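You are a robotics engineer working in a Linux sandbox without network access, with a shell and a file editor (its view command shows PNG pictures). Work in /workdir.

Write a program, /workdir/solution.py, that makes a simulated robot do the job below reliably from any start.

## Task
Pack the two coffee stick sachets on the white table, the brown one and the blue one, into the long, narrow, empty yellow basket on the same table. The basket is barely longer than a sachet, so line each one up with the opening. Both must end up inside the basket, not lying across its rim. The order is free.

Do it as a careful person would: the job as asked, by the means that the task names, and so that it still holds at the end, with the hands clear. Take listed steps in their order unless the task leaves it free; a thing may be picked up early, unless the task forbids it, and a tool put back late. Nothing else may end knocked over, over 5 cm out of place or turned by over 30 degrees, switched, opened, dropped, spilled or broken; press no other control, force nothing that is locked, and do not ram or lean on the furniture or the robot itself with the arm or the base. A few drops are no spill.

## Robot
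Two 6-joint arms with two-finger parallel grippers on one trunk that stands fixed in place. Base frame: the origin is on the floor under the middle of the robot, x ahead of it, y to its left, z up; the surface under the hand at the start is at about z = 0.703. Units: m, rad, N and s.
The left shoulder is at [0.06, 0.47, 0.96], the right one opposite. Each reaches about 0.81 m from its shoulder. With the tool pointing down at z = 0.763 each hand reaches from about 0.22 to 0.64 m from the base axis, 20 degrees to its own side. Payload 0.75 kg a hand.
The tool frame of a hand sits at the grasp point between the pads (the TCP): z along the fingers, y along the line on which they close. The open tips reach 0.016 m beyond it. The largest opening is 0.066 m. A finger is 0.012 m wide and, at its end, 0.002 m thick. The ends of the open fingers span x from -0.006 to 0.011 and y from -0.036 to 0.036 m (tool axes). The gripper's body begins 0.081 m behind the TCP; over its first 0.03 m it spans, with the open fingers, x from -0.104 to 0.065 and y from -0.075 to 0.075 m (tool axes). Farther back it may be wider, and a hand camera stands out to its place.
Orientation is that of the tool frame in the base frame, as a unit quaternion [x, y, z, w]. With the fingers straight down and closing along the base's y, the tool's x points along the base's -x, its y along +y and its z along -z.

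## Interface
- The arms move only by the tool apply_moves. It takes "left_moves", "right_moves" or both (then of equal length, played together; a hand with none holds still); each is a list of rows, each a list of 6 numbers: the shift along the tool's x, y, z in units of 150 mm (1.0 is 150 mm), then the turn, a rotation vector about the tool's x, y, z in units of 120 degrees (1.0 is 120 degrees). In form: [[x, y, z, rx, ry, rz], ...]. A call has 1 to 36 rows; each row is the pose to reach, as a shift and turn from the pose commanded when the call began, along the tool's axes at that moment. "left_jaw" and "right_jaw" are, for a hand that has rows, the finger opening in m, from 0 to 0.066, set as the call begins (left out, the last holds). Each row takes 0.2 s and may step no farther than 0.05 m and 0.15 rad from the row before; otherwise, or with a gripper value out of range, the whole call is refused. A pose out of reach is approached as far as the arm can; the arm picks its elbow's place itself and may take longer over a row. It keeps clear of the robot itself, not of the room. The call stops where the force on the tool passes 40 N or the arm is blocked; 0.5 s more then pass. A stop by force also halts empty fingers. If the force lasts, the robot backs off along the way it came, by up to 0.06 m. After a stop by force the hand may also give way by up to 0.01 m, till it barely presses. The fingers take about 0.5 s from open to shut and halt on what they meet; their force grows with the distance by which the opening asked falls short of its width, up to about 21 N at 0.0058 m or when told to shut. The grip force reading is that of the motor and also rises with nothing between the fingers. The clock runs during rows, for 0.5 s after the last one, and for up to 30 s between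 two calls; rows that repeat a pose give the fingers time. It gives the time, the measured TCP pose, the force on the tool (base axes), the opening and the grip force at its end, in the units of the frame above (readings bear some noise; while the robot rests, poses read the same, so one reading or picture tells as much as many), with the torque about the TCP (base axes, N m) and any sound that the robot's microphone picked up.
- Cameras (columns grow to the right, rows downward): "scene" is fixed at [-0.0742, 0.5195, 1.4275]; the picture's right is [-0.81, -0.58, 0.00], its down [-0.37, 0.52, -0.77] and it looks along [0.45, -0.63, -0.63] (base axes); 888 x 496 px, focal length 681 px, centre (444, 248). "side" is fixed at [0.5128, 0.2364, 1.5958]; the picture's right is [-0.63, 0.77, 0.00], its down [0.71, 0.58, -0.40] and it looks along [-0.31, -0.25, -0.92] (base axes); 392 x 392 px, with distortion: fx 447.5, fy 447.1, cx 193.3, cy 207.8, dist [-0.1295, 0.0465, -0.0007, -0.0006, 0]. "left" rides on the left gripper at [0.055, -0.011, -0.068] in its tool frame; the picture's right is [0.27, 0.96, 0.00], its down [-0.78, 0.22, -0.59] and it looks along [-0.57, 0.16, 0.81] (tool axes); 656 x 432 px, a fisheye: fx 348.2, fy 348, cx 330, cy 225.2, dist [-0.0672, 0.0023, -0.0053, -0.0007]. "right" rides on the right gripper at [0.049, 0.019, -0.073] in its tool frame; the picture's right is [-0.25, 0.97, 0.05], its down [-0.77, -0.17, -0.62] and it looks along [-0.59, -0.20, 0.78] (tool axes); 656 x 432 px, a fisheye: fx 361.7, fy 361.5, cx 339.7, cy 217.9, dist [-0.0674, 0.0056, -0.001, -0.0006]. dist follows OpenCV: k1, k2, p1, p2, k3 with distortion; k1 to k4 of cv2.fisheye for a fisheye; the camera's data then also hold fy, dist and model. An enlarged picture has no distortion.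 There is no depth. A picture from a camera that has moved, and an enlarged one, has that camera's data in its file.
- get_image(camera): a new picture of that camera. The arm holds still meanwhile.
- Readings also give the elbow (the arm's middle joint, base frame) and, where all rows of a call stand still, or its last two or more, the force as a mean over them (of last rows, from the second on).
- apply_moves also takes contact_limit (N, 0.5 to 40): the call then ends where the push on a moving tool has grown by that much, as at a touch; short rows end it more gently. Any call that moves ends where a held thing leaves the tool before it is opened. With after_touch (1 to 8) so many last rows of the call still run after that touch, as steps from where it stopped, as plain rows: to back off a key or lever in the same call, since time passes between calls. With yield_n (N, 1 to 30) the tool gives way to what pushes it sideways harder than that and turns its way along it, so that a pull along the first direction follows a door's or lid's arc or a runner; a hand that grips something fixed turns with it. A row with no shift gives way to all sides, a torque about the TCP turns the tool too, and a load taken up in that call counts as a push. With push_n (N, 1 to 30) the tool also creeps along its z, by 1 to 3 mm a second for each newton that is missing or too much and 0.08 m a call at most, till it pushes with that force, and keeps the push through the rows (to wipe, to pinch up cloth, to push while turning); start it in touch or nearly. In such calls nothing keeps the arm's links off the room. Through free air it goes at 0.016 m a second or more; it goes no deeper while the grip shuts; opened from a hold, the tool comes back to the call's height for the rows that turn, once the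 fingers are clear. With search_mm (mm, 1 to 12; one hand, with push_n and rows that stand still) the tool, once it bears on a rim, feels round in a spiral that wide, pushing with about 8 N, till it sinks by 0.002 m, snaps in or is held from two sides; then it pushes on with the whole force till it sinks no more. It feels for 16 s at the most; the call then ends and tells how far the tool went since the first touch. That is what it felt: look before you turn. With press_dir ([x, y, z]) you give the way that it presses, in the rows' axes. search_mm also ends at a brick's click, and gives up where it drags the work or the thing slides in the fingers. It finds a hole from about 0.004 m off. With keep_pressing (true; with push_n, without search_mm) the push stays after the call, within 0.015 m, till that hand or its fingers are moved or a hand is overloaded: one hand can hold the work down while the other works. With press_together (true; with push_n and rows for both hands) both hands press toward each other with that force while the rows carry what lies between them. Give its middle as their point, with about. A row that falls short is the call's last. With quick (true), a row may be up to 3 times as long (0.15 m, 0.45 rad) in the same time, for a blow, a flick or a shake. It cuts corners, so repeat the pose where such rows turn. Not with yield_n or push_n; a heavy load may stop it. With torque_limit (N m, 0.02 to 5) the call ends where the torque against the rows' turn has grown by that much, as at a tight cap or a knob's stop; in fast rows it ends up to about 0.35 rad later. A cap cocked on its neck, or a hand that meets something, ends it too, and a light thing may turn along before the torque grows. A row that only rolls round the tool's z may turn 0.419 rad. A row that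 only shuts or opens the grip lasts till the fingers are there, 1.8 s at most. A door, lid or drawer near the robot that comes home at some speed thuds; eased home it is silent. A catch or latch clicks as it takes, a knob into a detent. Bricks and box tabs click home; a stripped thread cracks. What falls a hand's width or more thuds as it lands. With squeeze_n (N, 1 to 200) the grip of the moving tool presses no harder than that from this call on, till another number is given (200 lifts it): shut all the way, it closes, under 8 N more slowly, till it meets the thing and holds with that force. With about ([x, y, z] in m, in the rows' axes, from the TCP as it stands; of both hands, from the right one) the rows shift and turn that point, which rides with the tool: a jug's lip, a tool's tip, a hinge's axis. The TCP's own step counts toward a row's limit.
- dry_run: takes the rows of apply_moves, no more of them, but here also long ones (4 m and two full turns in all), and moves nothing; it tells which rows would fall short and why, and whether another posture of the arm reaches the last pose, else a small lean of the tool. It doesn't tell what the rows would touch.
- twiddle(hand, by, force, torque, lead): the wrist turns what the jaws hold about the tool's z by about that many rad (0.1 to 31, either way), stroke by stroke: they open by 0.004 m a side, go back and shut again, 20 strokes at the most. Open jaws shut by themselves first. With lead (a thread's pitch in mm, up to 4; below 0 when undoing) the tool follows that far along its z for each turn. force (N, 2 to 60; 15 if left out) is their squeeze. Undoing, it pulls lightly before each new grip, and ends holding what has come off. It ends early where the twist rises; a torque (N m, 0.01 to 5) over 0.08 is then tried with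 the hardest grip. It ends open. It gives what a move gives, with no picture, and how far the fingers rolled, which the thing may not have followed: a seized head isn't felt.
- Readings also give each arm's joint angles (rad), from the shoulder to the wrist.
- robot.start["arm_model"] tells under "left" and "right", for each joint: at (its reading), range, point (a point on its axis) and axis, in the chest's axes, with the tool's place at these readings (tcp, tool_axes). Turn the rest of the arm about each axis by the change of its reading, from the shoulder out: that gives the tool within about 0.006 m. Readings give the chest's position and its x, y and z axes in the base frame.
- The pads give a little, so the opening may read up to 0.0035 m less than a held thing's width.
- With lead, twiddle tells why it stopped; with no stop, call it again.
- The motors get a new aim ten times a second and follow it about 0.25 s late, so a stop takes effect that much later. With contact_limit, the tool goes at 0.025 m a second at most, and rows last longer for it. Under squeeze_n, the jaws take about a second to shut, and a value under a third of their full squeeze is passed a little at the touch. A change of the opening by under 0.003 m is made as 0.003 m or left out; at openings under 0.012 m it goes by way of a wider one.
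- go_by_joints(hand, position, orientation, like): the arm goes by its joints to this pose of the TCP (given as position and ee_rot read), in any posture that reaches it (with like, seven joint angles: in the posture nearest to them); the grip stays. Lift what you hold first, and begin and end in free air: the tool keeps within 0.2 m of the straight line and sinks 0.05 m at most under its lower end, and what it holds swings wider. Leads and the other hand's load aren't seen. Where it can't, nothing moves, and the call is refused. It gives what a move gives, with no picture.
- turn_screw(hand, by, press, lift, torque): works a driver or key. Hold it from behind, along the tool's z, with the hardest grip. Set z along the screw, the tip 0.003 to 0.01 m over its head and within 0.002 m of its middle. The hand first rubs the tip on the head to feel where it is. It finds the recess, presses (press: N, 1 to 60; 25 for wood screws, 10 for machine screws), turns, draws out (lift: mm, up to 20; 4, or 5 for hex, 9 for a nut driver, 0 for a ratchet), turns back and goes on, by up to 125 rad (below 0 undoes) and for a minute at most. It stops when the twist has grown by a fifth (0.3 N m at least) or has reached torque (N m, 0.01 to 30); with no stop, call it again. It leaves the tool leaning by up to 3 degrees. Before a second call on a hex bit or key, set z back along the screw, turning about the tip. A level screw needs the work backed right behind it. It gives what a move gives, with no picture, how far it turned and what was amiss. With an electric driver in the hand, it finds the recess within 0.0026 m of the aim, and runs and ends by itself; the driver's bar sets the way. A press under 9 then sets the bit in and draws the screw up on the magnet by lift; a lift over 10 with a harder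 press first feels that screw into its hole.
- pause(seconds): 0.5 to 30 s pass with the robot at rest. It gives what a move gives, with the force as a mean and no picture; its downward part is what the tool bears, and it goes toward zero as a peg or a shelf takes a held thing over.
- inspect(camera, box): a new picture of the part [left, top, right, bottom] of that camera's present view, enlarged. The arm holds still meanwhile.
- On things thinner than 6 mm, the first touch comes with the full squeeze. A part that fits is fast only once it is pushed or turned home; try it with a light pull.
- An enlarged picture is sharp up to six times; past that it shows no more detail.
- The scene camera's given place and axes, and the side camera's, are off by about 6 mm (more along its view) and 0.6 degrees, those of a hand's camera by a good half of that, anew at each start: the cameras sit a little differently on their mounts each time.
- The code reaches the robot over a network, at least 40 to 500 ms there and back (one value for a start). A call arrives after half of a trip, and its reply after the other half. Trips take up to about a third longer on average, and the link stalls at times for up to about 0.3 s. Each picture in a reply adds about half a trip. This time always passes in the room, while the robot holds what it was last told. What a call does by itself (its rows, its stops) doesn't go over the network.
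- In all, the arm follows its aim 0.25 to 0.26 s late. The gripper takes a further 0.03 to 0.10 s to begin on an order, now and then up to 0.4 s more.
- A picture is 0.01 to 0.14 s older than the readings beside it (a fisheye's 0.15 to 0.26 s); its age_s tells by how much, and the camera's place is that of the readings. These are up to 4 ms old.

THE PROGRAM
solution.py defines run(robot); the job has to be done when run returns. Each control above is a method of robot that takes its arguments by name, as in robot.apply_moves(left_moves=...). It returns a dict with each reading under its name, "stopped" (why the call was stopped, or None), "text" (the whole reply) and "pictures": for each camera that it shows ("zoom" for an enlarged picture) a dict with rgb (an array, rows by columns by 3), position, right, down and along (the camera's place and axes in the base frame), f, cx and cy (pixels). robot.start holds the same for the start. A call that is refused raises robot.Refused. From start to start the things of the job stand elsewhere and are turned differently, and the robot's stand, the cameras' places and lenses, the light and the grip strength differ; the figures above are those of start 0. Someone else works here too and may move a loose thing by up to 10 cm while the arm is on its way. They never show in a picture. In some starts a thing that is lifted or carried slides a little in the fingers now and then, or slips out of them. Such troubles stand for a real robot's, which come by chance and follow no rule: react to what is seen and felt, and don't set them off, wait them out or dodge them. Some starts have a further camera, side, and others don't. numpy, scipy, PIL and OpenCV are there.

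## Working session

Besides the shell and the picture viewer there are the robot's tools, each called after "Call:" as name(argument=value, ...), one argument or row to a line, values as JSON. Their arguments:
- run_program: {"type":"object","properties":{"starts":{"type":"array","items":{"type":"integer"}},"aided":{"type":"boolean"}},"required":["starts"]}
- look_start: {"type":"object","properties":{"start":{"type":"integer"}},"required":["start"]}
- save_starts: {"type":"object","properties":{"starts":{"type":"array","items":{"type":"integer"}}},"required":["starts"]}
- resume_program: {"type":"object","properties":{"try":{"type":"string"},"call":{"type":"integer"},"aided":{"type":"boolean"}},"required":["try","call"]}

Start 0 reads:
time_s: 0.0
left_position: [0.4225, 0.3518, 0.9709]
left_ee_rot: [0.001, 1.0, 0.003, -0.006]
left_wrist_force: [1.0, 0.4, 1.1]
left_moment: [-0.01, 0.04, -0.02]
left_gripper_width: 0.066
left_grasp_force: 0.0
left_joint angles: [0.316, 0.12, 0.0, 1.721, -0.002, 1.314, 0.314]
left_elbow: [0.15, 0.4401, 1.2512]
right_position: [0.352, -0.0276, 0.9766]
right_ee_rot: [-0.001, 1.0, -0.006, -0.005]
right_wrist_force: [-1.4, -1.3, -1.3]
right_moment: [0.03, -0.03, -0.01]
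right_gripper_width: 0.066
right_grasp_force: 0.0
right_joint angles: [0.988, 0.677, 0.0, 0.827, 0.003, 1.655, 0.984]
right_elbow: [0.189, -0.2741, 1.156]
chest position: [0.0001, 0.0, 0.9601]
chest axes: [[1.0, -0.0004, 0.0], [0.0004, 1.0, 0.0], [0.0, 0.0, 1.0]]
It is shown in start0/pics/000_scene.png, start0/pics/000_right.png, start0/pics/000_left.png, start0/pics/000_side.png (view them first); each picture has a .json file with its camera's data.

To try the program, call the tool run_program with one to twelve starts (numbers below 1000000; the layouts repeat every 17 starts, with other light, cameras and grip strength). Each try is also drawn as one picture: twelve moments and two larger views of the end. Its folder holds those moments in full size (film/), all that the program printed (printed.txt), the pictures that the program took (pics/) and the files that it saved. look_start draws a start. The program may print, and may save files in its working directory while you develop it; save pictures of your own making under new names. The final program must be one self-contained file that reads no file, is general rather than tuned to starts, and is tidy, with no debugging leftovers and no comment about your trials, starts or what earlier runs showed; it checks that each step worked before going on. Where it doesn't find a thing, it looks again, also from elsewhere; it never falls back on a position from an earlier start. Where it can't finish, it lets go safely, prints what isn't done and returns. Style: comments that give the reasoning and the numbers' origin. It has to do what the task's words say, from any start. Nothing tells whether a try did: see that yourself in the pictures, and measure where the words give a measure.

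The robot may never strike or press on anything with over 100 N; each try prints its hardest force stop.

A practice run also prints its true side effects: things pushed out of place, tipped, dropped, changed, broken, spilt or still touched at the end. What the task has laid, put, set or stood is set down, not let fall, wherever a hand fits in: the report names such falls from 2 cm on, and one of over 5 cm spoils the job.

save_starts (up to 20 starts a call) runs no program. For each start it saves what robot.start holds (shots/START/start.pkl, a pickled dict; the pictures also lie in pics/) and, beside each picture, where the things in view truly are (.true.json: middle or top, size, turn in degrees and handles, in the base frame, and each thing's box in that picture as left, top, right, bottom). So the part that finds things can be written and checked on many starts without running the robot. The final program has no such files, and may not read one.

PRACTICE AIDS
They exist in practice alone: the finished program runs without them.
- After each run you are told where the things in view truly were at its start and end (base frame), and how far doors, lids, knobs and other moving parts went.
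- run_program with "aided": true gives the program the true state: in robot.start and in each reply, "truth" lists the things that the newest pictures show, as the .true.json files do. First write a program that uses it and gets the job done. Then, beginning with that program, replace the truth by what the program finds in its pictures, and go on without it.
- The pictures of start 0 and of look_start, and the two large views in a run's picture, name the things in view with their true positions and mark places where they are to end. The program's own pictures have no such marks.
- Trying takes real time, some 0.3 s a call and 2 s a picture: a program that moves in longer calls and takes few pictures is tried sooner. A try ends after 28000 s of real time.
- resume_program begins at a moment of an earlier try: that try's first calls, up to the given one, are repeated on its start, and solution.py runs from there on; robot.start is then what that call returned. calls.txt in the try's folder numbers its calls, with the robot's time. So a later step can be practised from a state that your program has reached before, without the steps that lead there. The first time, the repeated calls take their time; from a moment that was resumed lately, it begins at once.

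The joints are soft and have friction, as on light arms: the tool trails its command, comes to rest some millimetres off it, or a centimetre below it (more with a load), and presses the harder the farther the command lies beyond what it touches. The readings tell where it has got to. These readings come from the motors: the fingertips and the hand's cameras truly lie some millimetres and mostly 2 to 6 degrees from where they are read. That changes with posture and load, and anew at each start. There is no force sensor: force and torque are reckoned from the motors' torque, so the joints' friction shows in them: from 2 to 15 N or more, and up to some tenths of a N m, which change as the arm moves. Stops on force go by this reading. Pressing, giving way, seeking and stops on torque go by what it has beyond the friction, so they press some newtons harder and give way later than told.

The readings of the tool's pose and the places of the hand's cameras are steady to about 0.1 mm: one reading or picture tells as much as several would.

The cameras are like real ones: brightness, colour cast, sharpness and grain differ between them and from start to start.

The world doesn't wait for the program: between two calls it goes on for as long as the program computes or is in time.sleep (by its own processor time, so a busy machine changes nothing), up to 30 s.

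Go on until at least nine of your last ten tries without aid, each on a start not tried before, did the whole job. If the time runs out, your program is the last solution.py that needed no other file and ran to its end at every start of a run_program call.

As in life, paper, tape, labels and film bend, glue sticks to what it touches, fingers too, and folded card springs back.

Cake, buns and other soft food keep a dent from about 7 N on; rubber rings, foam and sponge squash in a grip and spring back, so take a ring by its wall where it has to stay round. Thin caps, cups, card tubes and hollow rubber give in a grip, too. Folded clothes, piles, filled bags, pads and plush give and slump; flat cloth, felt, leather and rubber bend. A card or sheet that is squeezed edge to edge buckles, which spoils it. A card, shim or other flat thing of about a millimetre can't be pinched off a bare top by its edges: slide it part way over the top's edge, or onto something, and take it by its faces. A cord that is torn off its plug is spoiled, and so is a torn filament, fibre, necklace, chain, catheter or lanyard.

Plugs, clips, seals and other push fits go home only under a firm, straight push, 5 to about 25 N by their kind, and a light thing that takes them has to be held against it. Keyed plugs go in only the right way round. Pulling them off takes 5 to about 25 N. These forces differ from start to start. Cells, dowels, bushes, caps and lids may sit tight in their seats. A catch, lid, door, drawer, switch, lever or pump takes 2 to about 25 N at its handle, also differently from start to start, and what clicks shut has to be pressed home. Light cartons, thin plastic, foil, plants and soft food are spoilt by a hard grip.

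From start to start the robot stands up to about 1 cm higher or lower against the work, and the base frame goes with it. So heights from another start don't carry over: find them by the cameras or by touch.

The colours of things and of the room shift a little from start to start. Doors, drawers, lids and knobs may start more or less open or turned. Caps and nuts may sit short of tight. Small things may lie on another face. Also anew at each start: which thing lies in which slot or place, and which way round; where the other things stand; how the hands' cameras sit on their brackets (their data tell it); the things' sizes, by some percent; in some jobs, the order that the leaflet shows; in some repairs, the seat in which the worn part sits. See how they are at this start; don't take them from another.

```bash
cd /workdir && ls -laR . | head -50 && cat start0/pics/*.json && nproc && python3 -c "import cv2, scipy, numpy; print(cv2.__version__, scipy.__version__, numpy.__version__)"
```

```text
.:
total 16
drwxr-xr-x  4 agent agent 4096 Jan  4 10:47 .
drwxr-xr-x 22 root  root  4096 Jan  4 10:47 ..
drwxr-xr-x  2 agent agent 4096 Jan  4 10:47 pics
drwxr-xr-x  3 agent agent 4096 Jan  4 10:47 start0

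./pics:
total 8
drwxr-xr-x 2 agent agent 4096 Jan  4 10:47 .
drwxr-xr-x 4 agent agent 4096 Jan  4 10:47 ..

./start0:
total 12
drwxr-xr-x 3 agent agent 4096 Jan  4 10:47 .
drwxr-xr-x 4 agent agent 4096 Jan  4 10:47 ..
drwxr-xr-x 2 agent agent 4096 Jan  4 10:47 pics

./start0/pics:
total 1688
drwxr-xr-x 2 agent agent   4096 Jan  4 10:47 .
drwxr-xr-x 3 agent agent   4096 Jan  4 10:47 ..
-rw-r--r-- 1 agent agent    275 Jan  1  1970 000_left.json
-rw-r--r-- 1 agent agent 311783 Jan  1  1970 000_left.png
-rw-r--r-- 1 agent agent    277 Jan  1  1970 000_right.json
-rw-r--r-- 1 agent agent 461214 Jan  1  1970 000_right.png
-rw-r--r-- 1 agent agent    198 Jan  1  1970 000_scene.json
-rw-r--r-- 1 agent agent 704275 Jan  1  1970 000_scene.png
-rw-r--r-- 1 agent agent    278 Jan  1  1970 000_side.json
-rw-r--r-- 1 agent agent 219032 Jan  1  1970 000_side.png
{"position": [0.3687, 0.343, 1.0393], "right": [-0.2686, 0.9633, 0.0062], "down": [0.7857, 0.2153, 0.5799], "along": [0.5573, 0.1606, -0.8146], "f": 348.2, "cx": 330.0, "cy": 225.2, "fy": 348.0, "dist": [-0.0672, 0.0023, -0.0053, -0.0007], "model": "fisheye", "age_s": 0.198}{"position": [0.3049, -0.007, 1.0483], "right": [0.2504, 0.9658, -0.0683], "down": [0.7754, -0.1578, 0.6115], "along": [0.5798, -0.2061, -0.7882], "f": 361.7, "cx": 339.7, "cy": 217.9, "fy": 361.5, "dist": [-0.0674, 0.0056, -0.001, -0.0006], "model": "fisheye", "age_s": 0.161}{"position": [-0.0742, 0.5195, 1.4275], "right": [-0.8123, -0.5833, 0.0], "down": [-0.3698, 0.515, -0.7733], "along": [0.4511, -0.6281, -0.634], "f": 681.4, "cx": 444.0, "cy": 248.0, "age_s": 0.036}{"position": [0.5128, 0.2364, 1.5958], "right": [-0.6334, 0.7738, 0.0], "down": [0.7087, 0.5801, -0.4015], "along": [-0.3107, -0.2543, -0.9159], "f": 447.5, "cx": 193.3, "cy": 207.8, "fy": 447.1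, "dist": [-0.1295, 0.0465, -0.0007, -0.0006, 0], "model": "radial", "age_s": 0.026}2
4.12.0 1.16.1 2.3.5
```

View /workdir/start0/pics/000_scene.png

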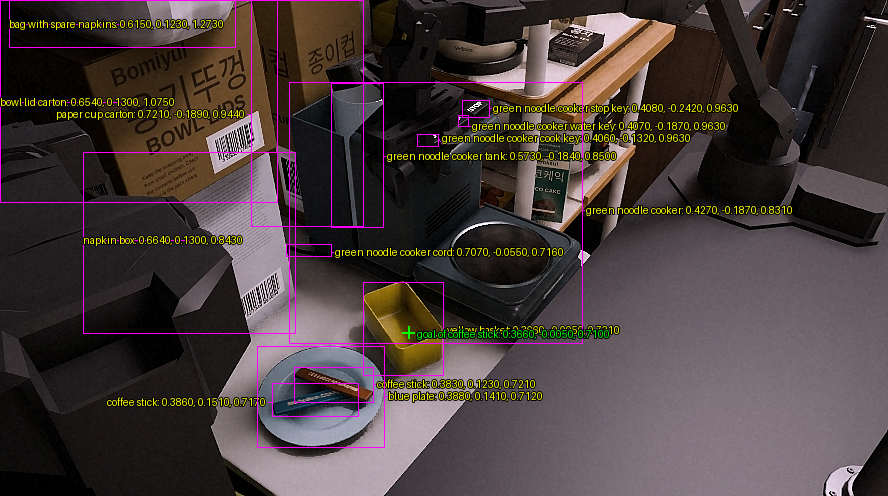

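View /workdir/start0/pics/000_right.png

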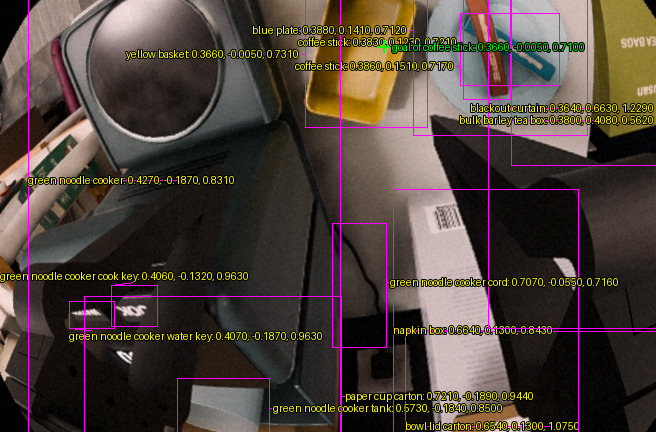

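View /workdir/start0/pics/000_left.png

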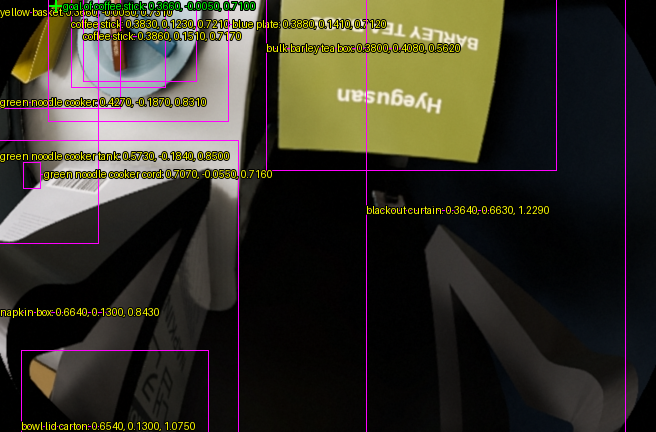

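View /workdir/start0/pics/000_side.png

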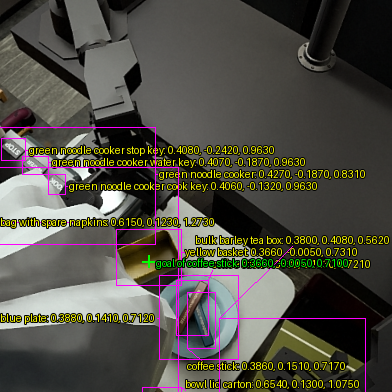

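Call:
save_starts(
  starts=[0,1,2,3,4,5,6,7,8,9,10,11,12,13,14,15,16],
)

```text
shots/0: start.pkl, pics/000_scene.true.json, pics/000_right.true.json, pics/000_left.true.json, pics/000_side.true.json
shots/1: start.pkl, pics/000_scene.true.json, pics/000_right.true.json, pics/000_left.true.json, pics/000_side.true.json
shots/2: start.pkl, pics/000_scene.true.json, pics/000_right.true.json, pics/000_left.true.json, pics/000_side.true.json
shots/3: start.pkl, pics/000_scene.true.json, pics/000_right.true.json, pics/000_left.true.json, pics/000_side.true.json
shots/4: start.pkl, pics/000_scene.true.json, pics/000_right.true.json, pics/000_left.true.json, pics/000_side.true.json
shots/5: start.pkl, pics/000_scene.true.json, pics/000_right.true.json, pics/000_left.true.json, pics/000_side.true.json
shots/6: start.pkl, pics/000_scene.true.json, pics/000_right.true.json, pics/000_left.true.json, pics/000_side.true.json
shots/7: start.pkl, pics/000_scene.true.json, pics/000_right.true.json, pics/000_left.true.json, pics/000_side.true.json
shots/8: start.pkl, pics/000_scene.true.json, pics/000_right.true.json, pics/000_left.true.json, pics/000_side.true.json
shots/9: start.pkl, pics/000_scene.true.json, pics/000_right.true.json, pics/000_left.true.json, pics/000_side.true.json
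shots/10: start.pkl, pics/000_scene.true.json, pics/000_right.true.json, pics/000_left.true.json, pics/000_side.true.json
shots/11: start.pkl, pics/000_scene.true.json, pics/000_right.true.json, pics/000_left.true.json, pics/000_side.true.json
shots/12: start.pkl, pics/000_scene.true.json, pics/000_right.true.json, pics/000_left.true.json, pics/000_side.true.json
shots/13: start.pkl, pics/000_scene.true.json, pics/000_right.true.json, pics/000_left.true.json, pics/000_side.true.json
shots/14: start.pkl, pics/000_scene.true.json, pics/000_right.true.json, pics/000_left.true.json, pics/000_side.true.json
shots/15: start.pkl, pics/000_scene.true.json, pics/000_right.true.json, pics/000_left.true.json, pics/000_side.true.json
shots/16: start.pkl, pics/000_scene.true.json, pics/000_right.true.json, pics/000_left.true.json, pics/000_side.true.json
```

```bash
cd /workdir && ls shots/0 shots/0/pics && cat shots/0/pics/000_scene.true.json && python3 -c "
import pickle,pprint
s=pickle.load(open('shots/0/start.pkl','rb'))
for k,v in s.items():
    if k=='pictures':
        for c,p in v.items(): print(c,{a:(b.shape if a=='rgb' else b) for a,b in p.items()})
    else: print(k,':',v)
"
```

```text
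shots/0:
pics
start.pkl

shots/0/pics:
000_left.json
000_left.png
000_left.true.json
000_right.json
000_right.png
000_right.true.json
000_scene.json
000_scene.png
000_scene.true.json
000_side.json
000_side.png
000_side.true.json
{"time_s": 0.0, "things": [{"name": "coffee stick", "centre": [0.383, 0.123, 0.721], "size": [0.021, 0.113, 0.008], "yaw": -80.0, "tilt": 10, "foot_top_z": [0.713, 0.73], "box": [294, 367, 373, 402]}, {"name": "yellow basket", "centre": [0.366, -0.005, 0.731], "size": [0.123, 0.071, 0.057], "yaw": -25.0, "tilt": 0, "foot_top_z": [0.703, 0.76], "box": [363, 282, 443, 375]}, {"name": "coffee stick", "centre": [0.386, 0.151, 0.717], "size": [0.021, 0.113, 0.008], "yaw": 148.0, "tilt": 5, "foot_top_z": [0.708, 0.725], "box": [272, 383, 358, 416]}, {"name": "green noodle cooker cook key", "centre": [0.406, -0.132, 0.963], "handles": [[0.406, -0.132, 0.965]], "moves": "slides", "axis": [0.0, 0.0, -1.0], "now": -0.0, "shut_open": [0.0, 0.003], "box": [417, 134, 438, 146]}, {"name": "green noodle cooker water key", "centre": [0.407, -0.187, 0.963], "handles": [[0.407, -0.187, 0.965]], "moves": "slides", "axis": [0.0, 0.0, -1.0], "now": -0.0, "shut_open": [0.0, 0.003], "box": [458, 115, 468, 126]}, {"name": "green noodle cooker stop key", "centre": [0.408, -0.242, 0.963], "handles": [[0.408, -0.242, 0.965]], "moves": "slides", "axis": [0.0, 0.0, -1.0], "now": -0.0, "shut_open": [0.0, 0.003], "box": [462, 100, 489, 117]}, {"name": "green noodle cooker", "centre": [0.427, -0.187, 0.831], "size": [0.214, 0.406, 0.257], "yaw": -89.0, "tilt": 0, "foot_top_z": [0.703, 0.959], "box": [289, 82, 582, 343]}, {"name": "blue plate", "centre": [0.388, 0.141, 0.712], "size": [0.165, 0.165, 0.019], "yaw": -161.0, "tilt": 0, "foot_top_z": [0.703, 0.722], "box": [257, 346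, 384, 447]}, {"name": "green noodle cooker tank", "centre": [0.573, -0.184, 0.85], "size": [0.094, 0.094, 0.235], "yaw": -89.0, "tilt": 0, "foot_top_z": [0.733, 0.968], "box": [331, 83, 383, 227]}, {"name": "bowl lid carton", "centre": [0.654, 0.13, 1.075], "size": [0.247, 0.208, 0.187], "yaw": -179.0, "tilt": 0, "foot_top_z": [0.982, 1.169], "box": [0, 0, 277, 202]}, {"name": "napkin box", "centre": [0.664, 0.13, 0.843], "size": [0.211, 0.221, 0.279], "yaw": -179.0, "tilt": 0, "foot_top_z": [0.703, 0.982], "box": [83, 152, 295, 333]}, {"name": "blackout curtain", "centre": [0.364, 0.663, 1.229], "corners": [[-0.08, 0.655, 2.413], [0.806, 0.67, 0.222], [0.806, 0.673, 0.137], [-0.08, 0.655, 2.413]], "top_z": 2.419, "own_corners": [[0.804, 0.669, 0.052], [-0.042, 0.656, 0.047], [-0.08, 0.655, 2.413], [0.767, 0.671, 2.419]], "lies_open": 0.01}, {"name": "paper cup carton", "centre": [0.721, -0.189, 0.944], "size": [0.142, 0.173, 0.482], "yaw": -89.0, "tilt": 0, "foot_top_z": [0.703, 1.184], "box": [251, 0, 363, 226]}, {"name": "bulk barley tea box", "centre": [0.38, 0.408, 0.562], "size": [0.22, 0.24, 0.279], "yaw": -81.0, "tilt": 0, "foot_top_z": [0.423, 0.702]}, {"name": "bag with spare napkins", "centre": [0.615, 0.123, 1.273], "corners": [[0.767, 0.083, 1.274], [0.77, 0.17, 1.228], [0.49, 0.193, 1.199], [0.49, 0.052, 1.29]], "top_z": 1.448, "box": [9, 0, 235, 47]}, {"name": "green noodle cooker cord", "centre": [0.707, -0.055, 0.716], "corners": [[0.575, -0.077, 0.718], [0.799, -0.048, 0.773], [0.799, -0.048, 0.773], [0.575, -0.077, 0.718]], "top_z": 0.773, "box": [286, 244, 331, 256]}]}stopped : None
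text : time_s: 0.0
left_position: [0.4225, 0.3518, 0.9709]
left_ee_rot: [0.001, 1.0, 0.003, -0.006]
left_wrist_force: [1.0, 0.4, 1.1]
left_moment: [-0.01, 0.04, -0.02]
left_gripper_width: 0.066
left_grasp_force: 0.0
left_joint angles: [0.316, 0.12, 0.0, 1.721, -0.002, 1.314, 0.314]
left_elbow: [0.15, 0.4401, 1.2512]
right_position: [0.352, -0.0276, 0.9766]
right_ee_rot: [-0.001, 1.0, -0.006, -0.005]
right_wrist_force: [-1.4, -1.3, -1.3]
right_moment: [0.03, -0.03, -0.01]
right_gripper_width: 0.066
right_grasp_force: 0.0
right_joint angles: [0.988, 0.677, 0.0, 0.827, 0.003, 1.655, 0.984]
right_elbow: [0.189, -0.2741, 1.156]
chest position: [0.0001, 0.0, 0.9601]
chest axes: [[1.0, -0.0004, 0.0], [0.0004, 1.0, 0.0], [0.0, 0.0, 1.0]]
time_s : 0.0
left_position : [0.4225, 0.3518, 0.9709]
left_ee_rot : [0.001, 1.0, 0.003, -0.006]
left_wrist_force : [1.0, 0.4, 1.1]
left_moment : [-0.01, 0.04, -0.02]
left_gripper_width : 0.066
left_grasp_force : 0.0
left_joint angles : [0.316, 0.12, 0.0, 1.721, -0.002, 1.314, 0.314]
left_elbow : [0.15, 0.4401, 1.2512]
right_position : [0.352, -0.0276, 0.9766]
right_ee_rot : [-0.001, 1.0, -0.006, -0.005]
right_wrist_force : [-1.4, -1.3, -1.3]
right_moment : [0.03, -0.03, -0.01]
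right_gripper_width : 0.066
right_grasp_force : 0.0
right_joint angles : [0.988, 0.677, 0.0, 0.827, 0.003, 1.655, 0.984]
right_elbow : [0.189, -0.2741, 1.156]
chest position : [0.0001, 0.0, 0.9601]
chest axes : [[1.0, -0.0004, 0.0], [0.0004, 1.0, 0.0], [0.0, 0.0, 1.0]]
scene {'position': array([-0.0742,  0.5195,  1.4275]), 'right': array([-0.8123, -0.5833,  0.    ]), 'down': array([-0.3698,  0.515 , -0.7733]), 'along': array([ 0.4511, -0.6281, -0.634 ]), 'f': 681.4, 'cx': 444.0, 'cy': 248.0, 'age_s': 0.036, 'rgb': (496, 888, 3)}
right {'position': array([ 0.3049, -0.007 ,  1.0483]), 'right': array([ 0.2504,  0.9658, -0.0683]), 'down': array([ 0.7754, -0.1578,  0.6115]), 'along': array([ 0.5798, -0.2061, -0.7882]), 'f': 361.7, 'cx': 339.7, 'cy': 217.9, 'fy': 361.5, 'dist': array([-0.0674,  0.0056, -0.001 , -0.0006]), 'model': 'fisheye', 'age_s': 0.161, 'rgb': (432, 656, 3)}
left {'position': array([0.3687, 0.343 , 1.0393]), 'right': array([-0.2686,  0.9633,  0.0062]), 'down': array([0.7857, 0.2153, 0.5799]), 'along': array([ 0.5573,  0.1606, -0.8146]), 'f': 348.2, 'cx': 330.0, 'cy': 225.2, 'fy': 348.0, 'dist': array([-0.0672,  0.0023, -0.0053, -0.0007]), 'model': 'fisheye', 'age_s': 0.198, 'rgb': (432, 656, 3)}
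side {'position': array([0.5128, 0.2364, 1.5958]), 'right': array([-0.6334,  0.7738,  0.    ]), 'down': array([ 0.7087,  0.5801, -0.4015]), 'along': array([-0.3107, -0.2543, -0.9159]), 'f': 447.5, 'cx': 193.3, 'cy': 207.8, 'fy': 447.1, 'dist': array([-0.1295,  0.0465, -0.0007, -0.0006,  0.    ]), 'model': 'radial', 'age_s': 0.026, 'rgb': (392, 392, 3)}
arm_model : {'left': {'at': [0.31538, 0.11973, 0.0, 1.72142, -0.00192, 1.31493, 0.31398], 'range': [[-3.05433, 3.05433], [-1.81514, 1.22173], [0.0, 0.0], [0.03491, 3.10669], [-3.05433, 3.05433], [-1.8326, 2.19911], [-3.05433, 3.05433]], 'point': [[0.06, 0.47, -0.0481], [0.06, 0.47, 0.0], [0.06, 0.47, 0.0], [0.1503, 0.4406, 0.2907], [0.3335, 0.3808, 0.2373], [0.4251, 0.3509, 0.2106], [0.4237, 0.3515, 0.1059]], 'axis': [[0.0, 0.0, -1.0], [0.3102, 0.9507, 0.0], [0.0, 0.0, 0.0], [0.3102, 0.9507, 0.0], [-0.9161, 0.2989, 0.2671], [0.3107, 0.9505, 0.0018], [0.0133, -0.0062, 0.9999]], 'slides': [False, False, False, False, False, False, False], 'tcp': [0.4225, 0.3521, 0.0109], 'tool_axes': [[-0.9999, 0.001, 0.0125], [0.0011, 1.0, 0.0062], [-0.0125, 0.0062, -0.9999]]}, 'right': {'at': [0.98698, 0.67771, 0.0, 0.82676, 0.00279, 1.6544, 0.98454], 'range': [[-3.05433, 3.05433], [-1.81514, 1.22173], [0.0, 0.0], [0.03491, 3.10669], [-3.05433, 3.05433], [-1.8326, 2.19911], [-3.05433, 3.05433]], 'point': [[0.06, -0.47, -0.048], [0.06, -0.47, 0.0], [0.06, -0.47, 0.0], [0.1893, -0.2743, 0.1964], [0.2992, -0.1078, 0.2096], [0.3542, -0.0246, 0.2163], [0.353, -0.0259, 0.1115]], 'axis': [[0.0, 0.0, 1.0], [-0.8344, 0.5512, 0.0], [0.0, 0.0, 0.0], [-0.8344, 0.5512, 0.0], [0.55, 0.8325, 0.0663], [-0.8345, 0.551, 0.0028], [-0.0118, -0.0128, -0.9998]], 'slides': [False, False, False, False, False, False, False], 'tcp': [0.352, -0.0272, 0.0166], 'tool_axes':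 [[-0.9999, -0.0019, 0.0111], [-0.002, 0.9999, -0.0128], [-0.011, -0.0128, -0.9999]]}}
```

```bash
cd /workdir && cat > dump.py <<'E'
import pickle,json,glob,sys
def truth(i):
    out={}
    for f in sorted(glob.glob(f'shots/{i}/pics/*.true.json')):
        for t in json.load(open(f))['things']:
            out[(t['name'],tuple(t['centre']))]=t
    return list(out.values())
if __name__=='__main__':
  for i in map(int,sys.argv[1:]):
    s=pickle.load(open(f'shots/{i}/start.pkl','rb'))
    print(i,list(s['pictures']),s['left_position'],s['right_position'],s['pictures']['scene']['position'],s['chest position'])
    for t in sorted(truth(i),key=lambda t:t['name']):
        if t['name'] in('coffee stick','yellow basket','blue plate','green noodle cooker','napkin box','bowl lid carton') or not any(k in t['name'] for k in('cooker','curtain','bag with','barley','paper cup')):
            print('   ',t['name'],t['centre'],t.get('size'),t.get('yaw'),t.get('tilt'),t.get('foot_top_z'))
E
python3 dump.py $(seq 0 16)
python3 -c "
import pickle,cv2,numpy as np
ims=[pickle.load(open(f'shots/{i}/start.pkl','rb'))['pictures']['scene']['rgb'] for i in range(17)]
print([i.shape for i in ims])
for k in range(0,17,6):
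    g=[cv2.resize(i,(888,496)) for i in ims[k:k+6]]
    while len(g)<6:g.append(g[0]*0)
    cv2.imwrite(f'pics/m{k}.png',np.vstack([np.hstack(g[j:j+2]) for j in(0,2,4)])[...,::-1])
"
```

```text
0 ['scene', 'right', 'left', 'side'] [0.4225, 0.3518, 0.9709] [0.352, -0.0276, 0.9766] [-0.0742  0.5195  1.4275] [0.0001, 0.0, 0.9601]
    blue plate [0.388, 0.141, 0.712] [0.165, 0.165, 0.019] -161.0 0 [0.703, 0.722]
    bowl lid carton [0.654, 0.13, 1.075] [0.247, 0.208, 0.187] -179.0 0 [0.982, 1.169]
    coffee stick [0.383, 0.123, 0.721] [0.021, 0.113, 0.008] -80.0 10 [0.713, 0.73]
    coffee stick [0.386, 0.151, 0.717] [0.021, 0.113, 0.008] 148.0 5 [0.708, 0.725]
    green noodle cooker [0.427, -0.187, 0.831] [0.214, 0.406, 0.257] -89.0 0 [0.703, 0.959]
    napkin box [0.664, 0.13, 0.843] [0.211, 0.221, 0.279] -179.0 0 [0.703, 0.982]
    yellow basket [0.366, -0.005, 0.731] [0.123, 0.071, 0.057] -25.0 0 [0.703, 0.76]
1 ['scene', 'right', 'left', 'side'] [0.3279, 0.261, 1.0692] [0.3541, -0.0055, 0.9827] [-0.2124  0.4136  1.3158] [0.0002, -0.0001, 0.96]
    blue plate [0.424, 0.195, 0.711] [0.172, 0.172, 0.019] -174.0 0 [0.701, 0.721]
    bowl lid carton [0.7, 0.186, 1.073] [0.252, 0.217, 0.2] -174.0 0 [0.973, 1.174]
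    coffee stick [0.42, 0.222, 0.721] [0.023, 0.126, 0.008] 96.0 6 [0.715, 0.727]
    coffee stick [0.427, 0.168, 0.721] [0.023, 0.126, 0.008] 96.0 6 [0.715, 0.727]
    green noodle cooker [0.502, -0.15, 0.829] [0.214, 0.406, 0.257] -84.0 0 [0.701, 0.958]
    napkin box [0.709, 0.187, 0.837] [0.201, 0.211, 0.272] -174.0 0 [0.701, 0.973]
    yellow basket [0.375, 0.01, 0.733] [0.136, 0.079, 0.063] -171.0 0 [0.701, 0.764]
2 ['scene', 'right', 'left', 'side'] [0.3731, 0.1895, 0.9861] [0.2802, -0.0743, 1.0387] [-0.0704  0.5234  1.2424] [-0.0001, 0.0001, 0.96]
    blue plate [0.394, 0.1, 0.71] [0.177, 0.177, 0.02] -177.0 0 [0.7, 0.72]
    bowl lid carton [0.662, 0.057, 1.1] [0.268, 0.229, 0.191] 175.0 0 [1.005, 1.196]
    coffee stick [0.394, 0.073, 0.72] [0.023, 0.127, 0.008] 93.0 6 [0.715, 0.726]
    coffee stick [0.393, 0.127, 0.72] [0.023, 0.127, 0.008] 93.0 6 [0.715, 0.726]
    green noodle cooker [0.404, -0.235, 0.829] [0.214, 0.406, 0.257] -95.0 0 [0.7, 0.957]
    napkin box [0.672, 0.056, 0.853] [0.205, 0.215, 0.304] 175.0 0 [0.7, 1.005]
    yellow basket [0.402, -0.048, 0.732] [0.138, 0.079, 0.063] -177.0 0 [0.7, 0.764]
3 ['scene', 'right', 'left', 'side'] [0.4245, 0.2442, 0.9827] [0.347, -0.0697, 1.0031] [0.1074 0.6379 1.2854] [0.0001, -0.0, 0.9601]
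    blue plate [0.383, 0.105, 0.703] [0.177, 0.177, 0.02] 164.0 0 [0.693, 0.713]
    bowl lid carton [0.662, 0.078, 1.088] [0.246, 0.204, 0.205] 176.0 0 [0.985, 1.191]
    coffee stick [0.392, 0.131, 0.713] [0.024, 0.129, 0.009] 74.0 6 [0.708, 0.719]
    coffee stick [0.382, 0.089, 0.712] [0.024, 0.129, 0.009] 79.0 4 [0.707, 0.718]
    electric kettle [0.471, -0.486, 1.02] [0.19, 0.139, 0.15] -169.0 0 [0.945, 1.095]
    green noodle cooker [0.407, -0.217, 0.821] [0.214, 0.406, 0.257] -94.0 0 [0.693, 0.949]
    kettle switch [0.394, -0.501, 0.967] None None None None
    napkin box [0.671, 0.078, 0.839] [0.2, 0.21, 0.293] 176.0 0 [0.693, 0.985]
    yellow basket [0.399, -0.049, 0.725] [0.14, 0.081, 0.064] 178.0 0 [0.693, 0.757]
4 ['scene', 'right', 'left', 'side'] [0.3101, 0.3683, 1.0717] [0.3534, -0.016, 0.9858] [-0.1861  0.5502  1.2541] [0.0001, 0.0, 0.96]
    blue plate [0.346, 0.203, 0.717] [0.19, 0.19, 0.021] -170.0 0 [0.706, 0.727]
    bowl lid carton [0.639, 0.18, 1.101] [0.259, 0.22, 0.204] -176.0 0 [0.999, 1.203]
    coffee stick [0.351, 0.205, 0.731] [0.023, 0.128, 0.009] -66.0 5 [0.726, 0.737]
    coffee stick [0.344, 0.209, 0.723] [0.023, 0.128, 0.009] 130.0 5 [0.717, 0.73]
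    electric kettle [0.53, -0.406, 1.033] [0.19, 0.139, 0.15] -161.0 0 [0.958, 1.108]
    green noodle cooker [0.429, -0.148, 0.834] [0.214, 0.406, 0.257] -86.0 0 [0.706, 0.962]
    kettle switch [0.456, -0.432, 0.98] None None None None
    napkin box [0.648, 0.181, 0.852] [0.197, 0.206, 0.293] -176.0 0 [0.706, 0.999]
    yellow basket [0.44, 0.058, 0.738] [0.138, 0.08, 0.064] 12.0 0 [0.706, 0.77]
5 ['scene', 'right', 'left', 'side'] [0.3887, 0.3258, 1.0427] [0.3535, -0.0019, 0.9746] [-0.1854  0.4756  1.344 ] [-0.0002, 0.0002, 0.96]
    blue plate [0.383, 0.183, 0.713] [0.174, 0.174, 0.02] 162.0 0 [0.703, 0.723]
    bowl lid carton [0.681, 0.132, 1.113] [0.264, 0.211, 0.201] -178.0 0 [1.012, 1.214]
    coffee stick [0.382, 0.171, 0.722] [0.021, 0.112, 0.007] -109.0 20 [0.712, 0.731]
    coffee stick [0.385, 0.191, 0.717] [0.021, 0.112, 0.007] -113.0 7 [0.712, 0.723]
    green noodle cooker [0.457, -0.187, 0.831] [0.214, 0.406, 0.257] -88.0 0 [0.703, 0.959]
    napkin box [0.692, 0.132, 0.858] [0.222, 0.232, 0.309] -178.0 0 [0.703, 1.012]
    yellow basket [0.365, -0.003, 0.731] [0.122, 0.07, 0.056] 177.0 0 [0.703, 0.759]
6 ['scene', 'right', 'left', 'side'] [0.4084, 0.2775, 0.9568] [0.2874, -0.0396, 1.0577] [0.6931 0.4316 1.4398] [0.0001, 0.0001, 0.9599]
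    blue plate [0.471, 0.157, 0.704] [0.188, 0.188, 0.021] -177.0 0 [0.693, 0.715]
    bowl lid carton [0.747, 0.154, 1.067] [0.264, 0.213, 0.2] -177.0 0 [0.967, 1.167]
    coffee stick [0.472, 0.144, 0.705] [0.02, 0.112, 0.007] -87.0 12 [0.699, 0.71]
    coffee stick [0.471, 0.165, 0.702] [0.02, 0.112, 0.007] -88.0 0 [0.699, 0.706]
    green noodle cooker [0.532, -0.171, 0.822] [0.214, 0.406, 0.257] -87.0 0 [0.693, 0.95]
    napkin box [0.756, 0.154, 0.83] [0.196, 0.206, 0.273] -177.0 0 [0.693, 0.967]
    yellow basket [0.441, -0.005, 0.721] [0.121, 0.07, 0.056] -2.0 0 [0.693, 0.749]
7 ['scene', 'right', 'left', 'side'] [0.3546, 0.2222, 0.9929] [0.3493, -0.0505, 0.9931] [0.6028 0.5773 1.3166] [-0.0002, 0.0001, 0.96]
    blue plate [0.429, 0.122, 0.716] [0.17, 0.17, 0.019] -171.0 0 [0.707, 0.726]
    bowl lid carton [0.717, 0.092, 1.091] [0.242, 0.208, 0.192] 177.0 0 [0.995, 1.188]
    coffee stick [0.434, 0.095, 0.725] [0.021, 0.117, 0.008] 99.0 7 [0.72, 0.73]
    coffee stick [0.425, 0.149, 0.725] [0.021, 0.117, 0.008] 99.0 7 [0.72, 0.73]
    green noodle cooker [0.469, -0.208, 0.835] [0.214, 0.406, 0.257] -93.0 0 [0.707, 0.963]
    napkin box [0.727, 0.091, 0.851] [0.216, 0.226, 0.289] 177.0 0 [0.707, 0.995]
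    yellow basket [0.413, -0.016, 0.736] [0.127, 0.073, 0.058] -10.0 0 [0.707, 0.765]
8 ['scene', 'right', 'left', 'side'] [0.3127, 0.166, 1.0786] [0.3384, -0.1062, 1.0362] [0.3291 0.4507 1.5004] [0.0001, -0.0, 0.96]
    blue plate [0.442, 0.128, 0.718] [0.167, 0.167, 0.019] 174.0 0 [0.709, 0.728]
    bowl lid carton [0.714, 0.08, 1.097] [0.254, 0.223, 0.2] 178.0 0 [0.997, 1.197]
    coffee stick [0.445, 0.155, 0.728] [0.022, 0.122, 0.008] 84.0 6 [0.723, 0.734]
    coffee stick [0.438, 0.101, 0.728] [0.022, 0.122, 0.008] 84.0 6 [0.723, 0.734]
    electric kettle [0.542, -0.49, 1.036] [0.19, 0.139, 0.15] -167.0 0 [0.961, 1.111]
    green noodle cooker [0.47, -0.223, 0.837] [0.214, 0.406, 0.257] -92.0 0 [0.709, 0.965]
    kettle base [0.567, -0.485, 0.956] [0.166, 0.166, 0.023] -167.0 0 [0.945, 0.968]
    yellow basket [0.435, -0.047, 0.739] [0.132, 0.076, 0.061] 5.0 0 [0.709, 0.77]
9 ['scene', 'right', 'left', 'side'] [0.344, 0.4642, 0.9832] [0.2888, 0.0196, 0.9961] [-0.0615  0.4798  1.5188] [-0.0001, -0.0001, 0.96]
    blue plate [0.375, 0.253, 0.72] [0.182, 0.182, 0.021] 172.0 0 [0.71, 0.73]
    bowl lid carton [0.661, 0.233, 1.101] [0.242, 0.204, 0.193] -173.0 0 [1.005, 1.198]
    coffee stick [0.376, 0.26, 0.725] [0.022, 0.119, 0.008] 82.0 6 [0.72, 0.73]
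    coffee stick [0.362, 0.249, 0.733] [0.022, 0.119, 0.008] -48.0 3 [0.726, 0.74]
    green noodle cooker [0.466, -0.104, 0.838] [0.214, 0.406, 0.257] -83.0 0 [0.71, 0.966]
    napkin box [0.671, 0.234, 0.857] [0.215, 0.226, 0.295] -173.0 0 [0.71, 1.005]
    yellow basket [0.421, 0.071, 0.739] [0.129, 0.075, 0.06] 9.0 0 [0.71, 0.769]
10 ['scene', 'right', 'left', 'side'] [0.3135, 0.1659, 1.0736] [0.2837, -0.059, 1.0762] [0.5268 0.5745 1.3007] [0.0001, 0.0001, 0.9602]
    blue plate [0.386, 0.102, 0.716] [0.164, 0.164, 0.018] -178.0 0 [0.707, 0.725]
    bowl lid carton [0.653, 0.058, 1.081] [0.256, 0.222, 0.182] 177.0 0 [0.991, 1.172]
    coffee stick [0.386, 0.129, 0.727] [0.023, 0.126, 0.008] -88.0 6 [0.721, 0.732]
    coffee stick [0.387, 0.075, 0.727] [0.023, 0.126, 0.008] -88.0 6 [0.721, 0.732]
    green noodle cooker [0.403, -0.242, 0.835] [0.214, 0.406, 0.257] -93.0 0 [0.707, 0.963]
    napkin box [0.662, 0.057, 0.849] [0.201, 0.211, 0.284] 177.0 0 [0.707, 0.991]
    yellow basket [0.424, -0.044, 0.738] [0.136, 0.079, 0.063] 173.0 0 [0.707, 0.77]
11 ['scene', 'right', 'left', 'side'] [0.4166, 0.2371, 0.9885] [0.3501, -0.0536, 0.9931] [-0.2179  0.3817  1.2622] [-0.0, 0.0, 0.9602]
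    blue plate [0.411, 0.17, 0.704] [0.175, 0.175, 0.02] -173.0 0 [0.694, 0.714]
    bowl lid carton [0.679, 0.101, 1.088] [0.257, 0.211, 0.204] 175.0 0 [0.986, 1.19]
    coffee stick [0.41, 0.177, 0.717] [0.021, 0.116, 0.008] 100.0 6 [0.712, 0.723]
    coffee stick [0.41, 0.178, 0.71] [0.021, 0.116, 0.008] -83.0 6 [0.705, 0.715]
    electric kettle [0.479, -0.46, 1.021] [0.19, 0.139, 0.15] -170.0 0 [0.946, 1.096]
    green noodle cooker [0.42, -0.19, 0.822] [0.214, 0.406, 0.257] -95.0 0 [0.694, 0.951]
    kettle base [0.504, -0.456, 0.942] [0.166, 0.166, 0.023] -170.0 0 [0.93, 0.953]
    kettle switch [0.402, -0.474, 0.968] None None None None
    napkin box [0.689, 0.1, 0.84] [0.219, 0.229, 0.292] 175.0 0 [0.694, 0.986]
    yellow basket [0.388, -0.008, 0.723] [0.126, 0.073, 0.058] 160.0 0 [0.694, 0.752]
12 ['scene', 'right', 'left', 'side'] [0.4101, 0.3215, 1.0141] [0.2896, -0.0207, 1.0682] [-0.1273  0.3856  1.4477] [0.0, -0.0, 0.9599]
    blue plate [0.397, 0.175, 0.716] [0.166, 0.166, 0.019] 169.0 0 [0.707, 0.726]
    bowl lid carton [0.665, 0.141, 1.103] [0.257, 0.204, 0.205] 178.0 0 [1.0, 1.206]
    coffee stick [0.395, 0.166, 0.727] [0.021, 0.113, 0.008] -101.0 24 [0.719, 0.734]
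    coffee stick [0.398, 0.182, 0.723] [0.021, 0.113, 0.008] -101.0 6 [0.718, 0.727]
    green noodle cooker [0.422, -0.163, 0.835] [0.214, 0.406, 0.257] -92.0 0 [0.707, 0.963]
    napkin box [0.676, 0.141, 0.854] [0.218, 0.229, 0.294] 178.0 0 [0.707, 1.0]
    yellow basket [0.361, 0.029, 0.735] [0.122, 0.07, 0.056] -177.0 0 [0.707, 0.763]
13 ['scene', 'right', 'left', 'side'] [0.3905, 0.4271, 1.0208] [0.2873, 0.026, 0.9299] [-0.2064  0.4134  1.3871] [-0.0001, 0.0001, 0.9599]
    blue plate [0.361, 0.237, 0.7] [0.168, 0.168, 0.019] 174.0 0 [0.69, 0.709]
    bowl lid carton [0.658, 0.208, 1.1] [0.257, 0.221, 0.204] -174.0 0 [0.998, 1.202]
    coffee stick [0.362, 0.243, 0.713] [0.021, 0.113, 0.008] -110.0 6 [0.707, 0.719]
    coffee stick [0.361, 0.244, 0.706] [0.021, 0.113, 0.008] -96.0 6 [0.701, 0.711]
    green noodle cooker [0.458, -0.126, 0.819] [0.214, 0.406, 0.257] -84.0 0 [0.69, 0.947]
    napkin box [0.668, 0.209, 0.844] [0.208, 0.217, 0.307] -174.0 0 [0.69, 0.998]
    yellow basket [0.405, 0.071, 0.719] [0.122, 0.07, 0.056] 1.0 0 [0.69, 0.747]
14 ['scene', 'right', 'left', 'side'] [0.3569, 0.431, 1.0329] [0.2891, 0.005, 0.9364] [-0.4099  0.4884  1.7148] [-0.0001, -0.0001, 0.9602]
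    blue plate [0.348, 0.207, 0.705] [0.172, 0.172, 0.019] -170.0 0 [0.695, 0.714]
    bowl lid carton [0.625, 0.158, 1.095] [0.258, 0.22, 0.187] -180.0 0 [1.001, 1.188]
    coffee stick [0.348, 0.2, 0.715] [0.021, 0.116, 0.008] -92.0 5 [0.708, 0.722]
    coffee stick [0.349, 0.215, 0.709] [0.021, 0.116, 0.008] -43.0 5 [0.7, 0.717]
    green noodle cooker [0.394, -0.155, 0.823] [0.214, 0.406, 0.257] -90.0 0 [0.695, 0.951]
    napkin box [0.635, 0.158, 0.848] [0.216, 0.226, 0.306] -180.0 0 [0.695, 1.001]
    yellow basket [0.368, 0.028, 0.724] [0.126, 0.073, 0.058] -174.0 0 [0.695, 0.753]
15 ['scene', 'right', 'left', 'side'] [0.4058, 0.2311, 0.9937] [0.3365, -0.1106, 0.9979] [-0.0578  0.4381  1.2942] [0.0002, -0.0, 0.9602]
    blue plate [0.441, 0.115, 0.713] [0.182, 0.182, 0.021] 169.0 0 [0.702, 0.723]
    bowl lid carton [0.711, 0.081, 1.075] [0.27, 0.214, 0.197] 180.0 0 [0.976, 1.173]
    coffee stick [0.438, 0.096, 0.717] [0.021, 0.112, 0.007] -101.0 13 [0.711, 0.723]
    coffee stick [0.442, 0.117, 0.712] [0.021, 0.112, 0.007] -101.0 0 [0.709, 0.716]
    electric kettle [0.559, -0.496, 1.029] [0.19, 0.139, 0.15] -165.0 0 [0.954, 1.104]
    green noodle cooker [0.477, -0.232, 0.831] [0.214, 0.406, 0.257] -90.0 0 [0.702, 0.959]
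    kettle switch [0.484, -0.516, 0.976] None None None None
    napkin box [0.72, 0.081, 0.839] [0.198, 0.207, 0.274] 180.0 0 [0.702, 0.976]
    yellow basket [0.505, -0.058, 0.73] [0.121, 0.07, 0.056] -166.0 0 [0.702, 0.758]
16 ['scene', 'right', 'left', 'side'] [0.4311, 0.3252, 1.0617] [0.2885, -0.0037, 0.9469] [-0.0573  0.4991  1.3784] [0.0, 0.0001, 0.9599]
    blue plate [0.366, 0.175, 0.715] [0.17, 0.17, 0.019] 178.0 0 [0.705, 0.725]
    bowl lid carton [0.653, 0.179, 1.089] [0.242, 0.234, 0.192] -174.0 0 [0.993, 1.185]
    coffee stick [0.366, 0.181, 0.728] [0.021, 0.117, 0.008] 87.0 6 [0.719, 0.737]
    coffee stick [0.375, 0.167, 0.722] [0.021, 0.117, 0.008] -18.0 6 [0.714, 0.729]
    green noodle cooker [0.454, -0.155, 0.834] [0.214, 0.406, 0.257] -84.0 0 [0.705, 0.962]
    napkin box [0.663, 0.18, 0.849] [0.216, 0.227, 0.288] -174.0 0 [0.705, 0.993]
    yellow basket [0.471, 0.022, 0.734] [0.126, 0.073, 0.058] 20.0 0 [0.705, 0.764]
[(496, 888, 3), (496, 888, 3), (496, 888, 3), (496, 888, 3), (496, 888, 3), (496, 888, 3), (496, 888, 3), (496, 888, 3), (496, 888, 3), (496, 888, 3), (496, 888, 3), (496, 888, 3), (496, 888, 3), (496, 888, 3), (496, 888, 3), (496, 888, 3), (496, 888, 3)]
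```

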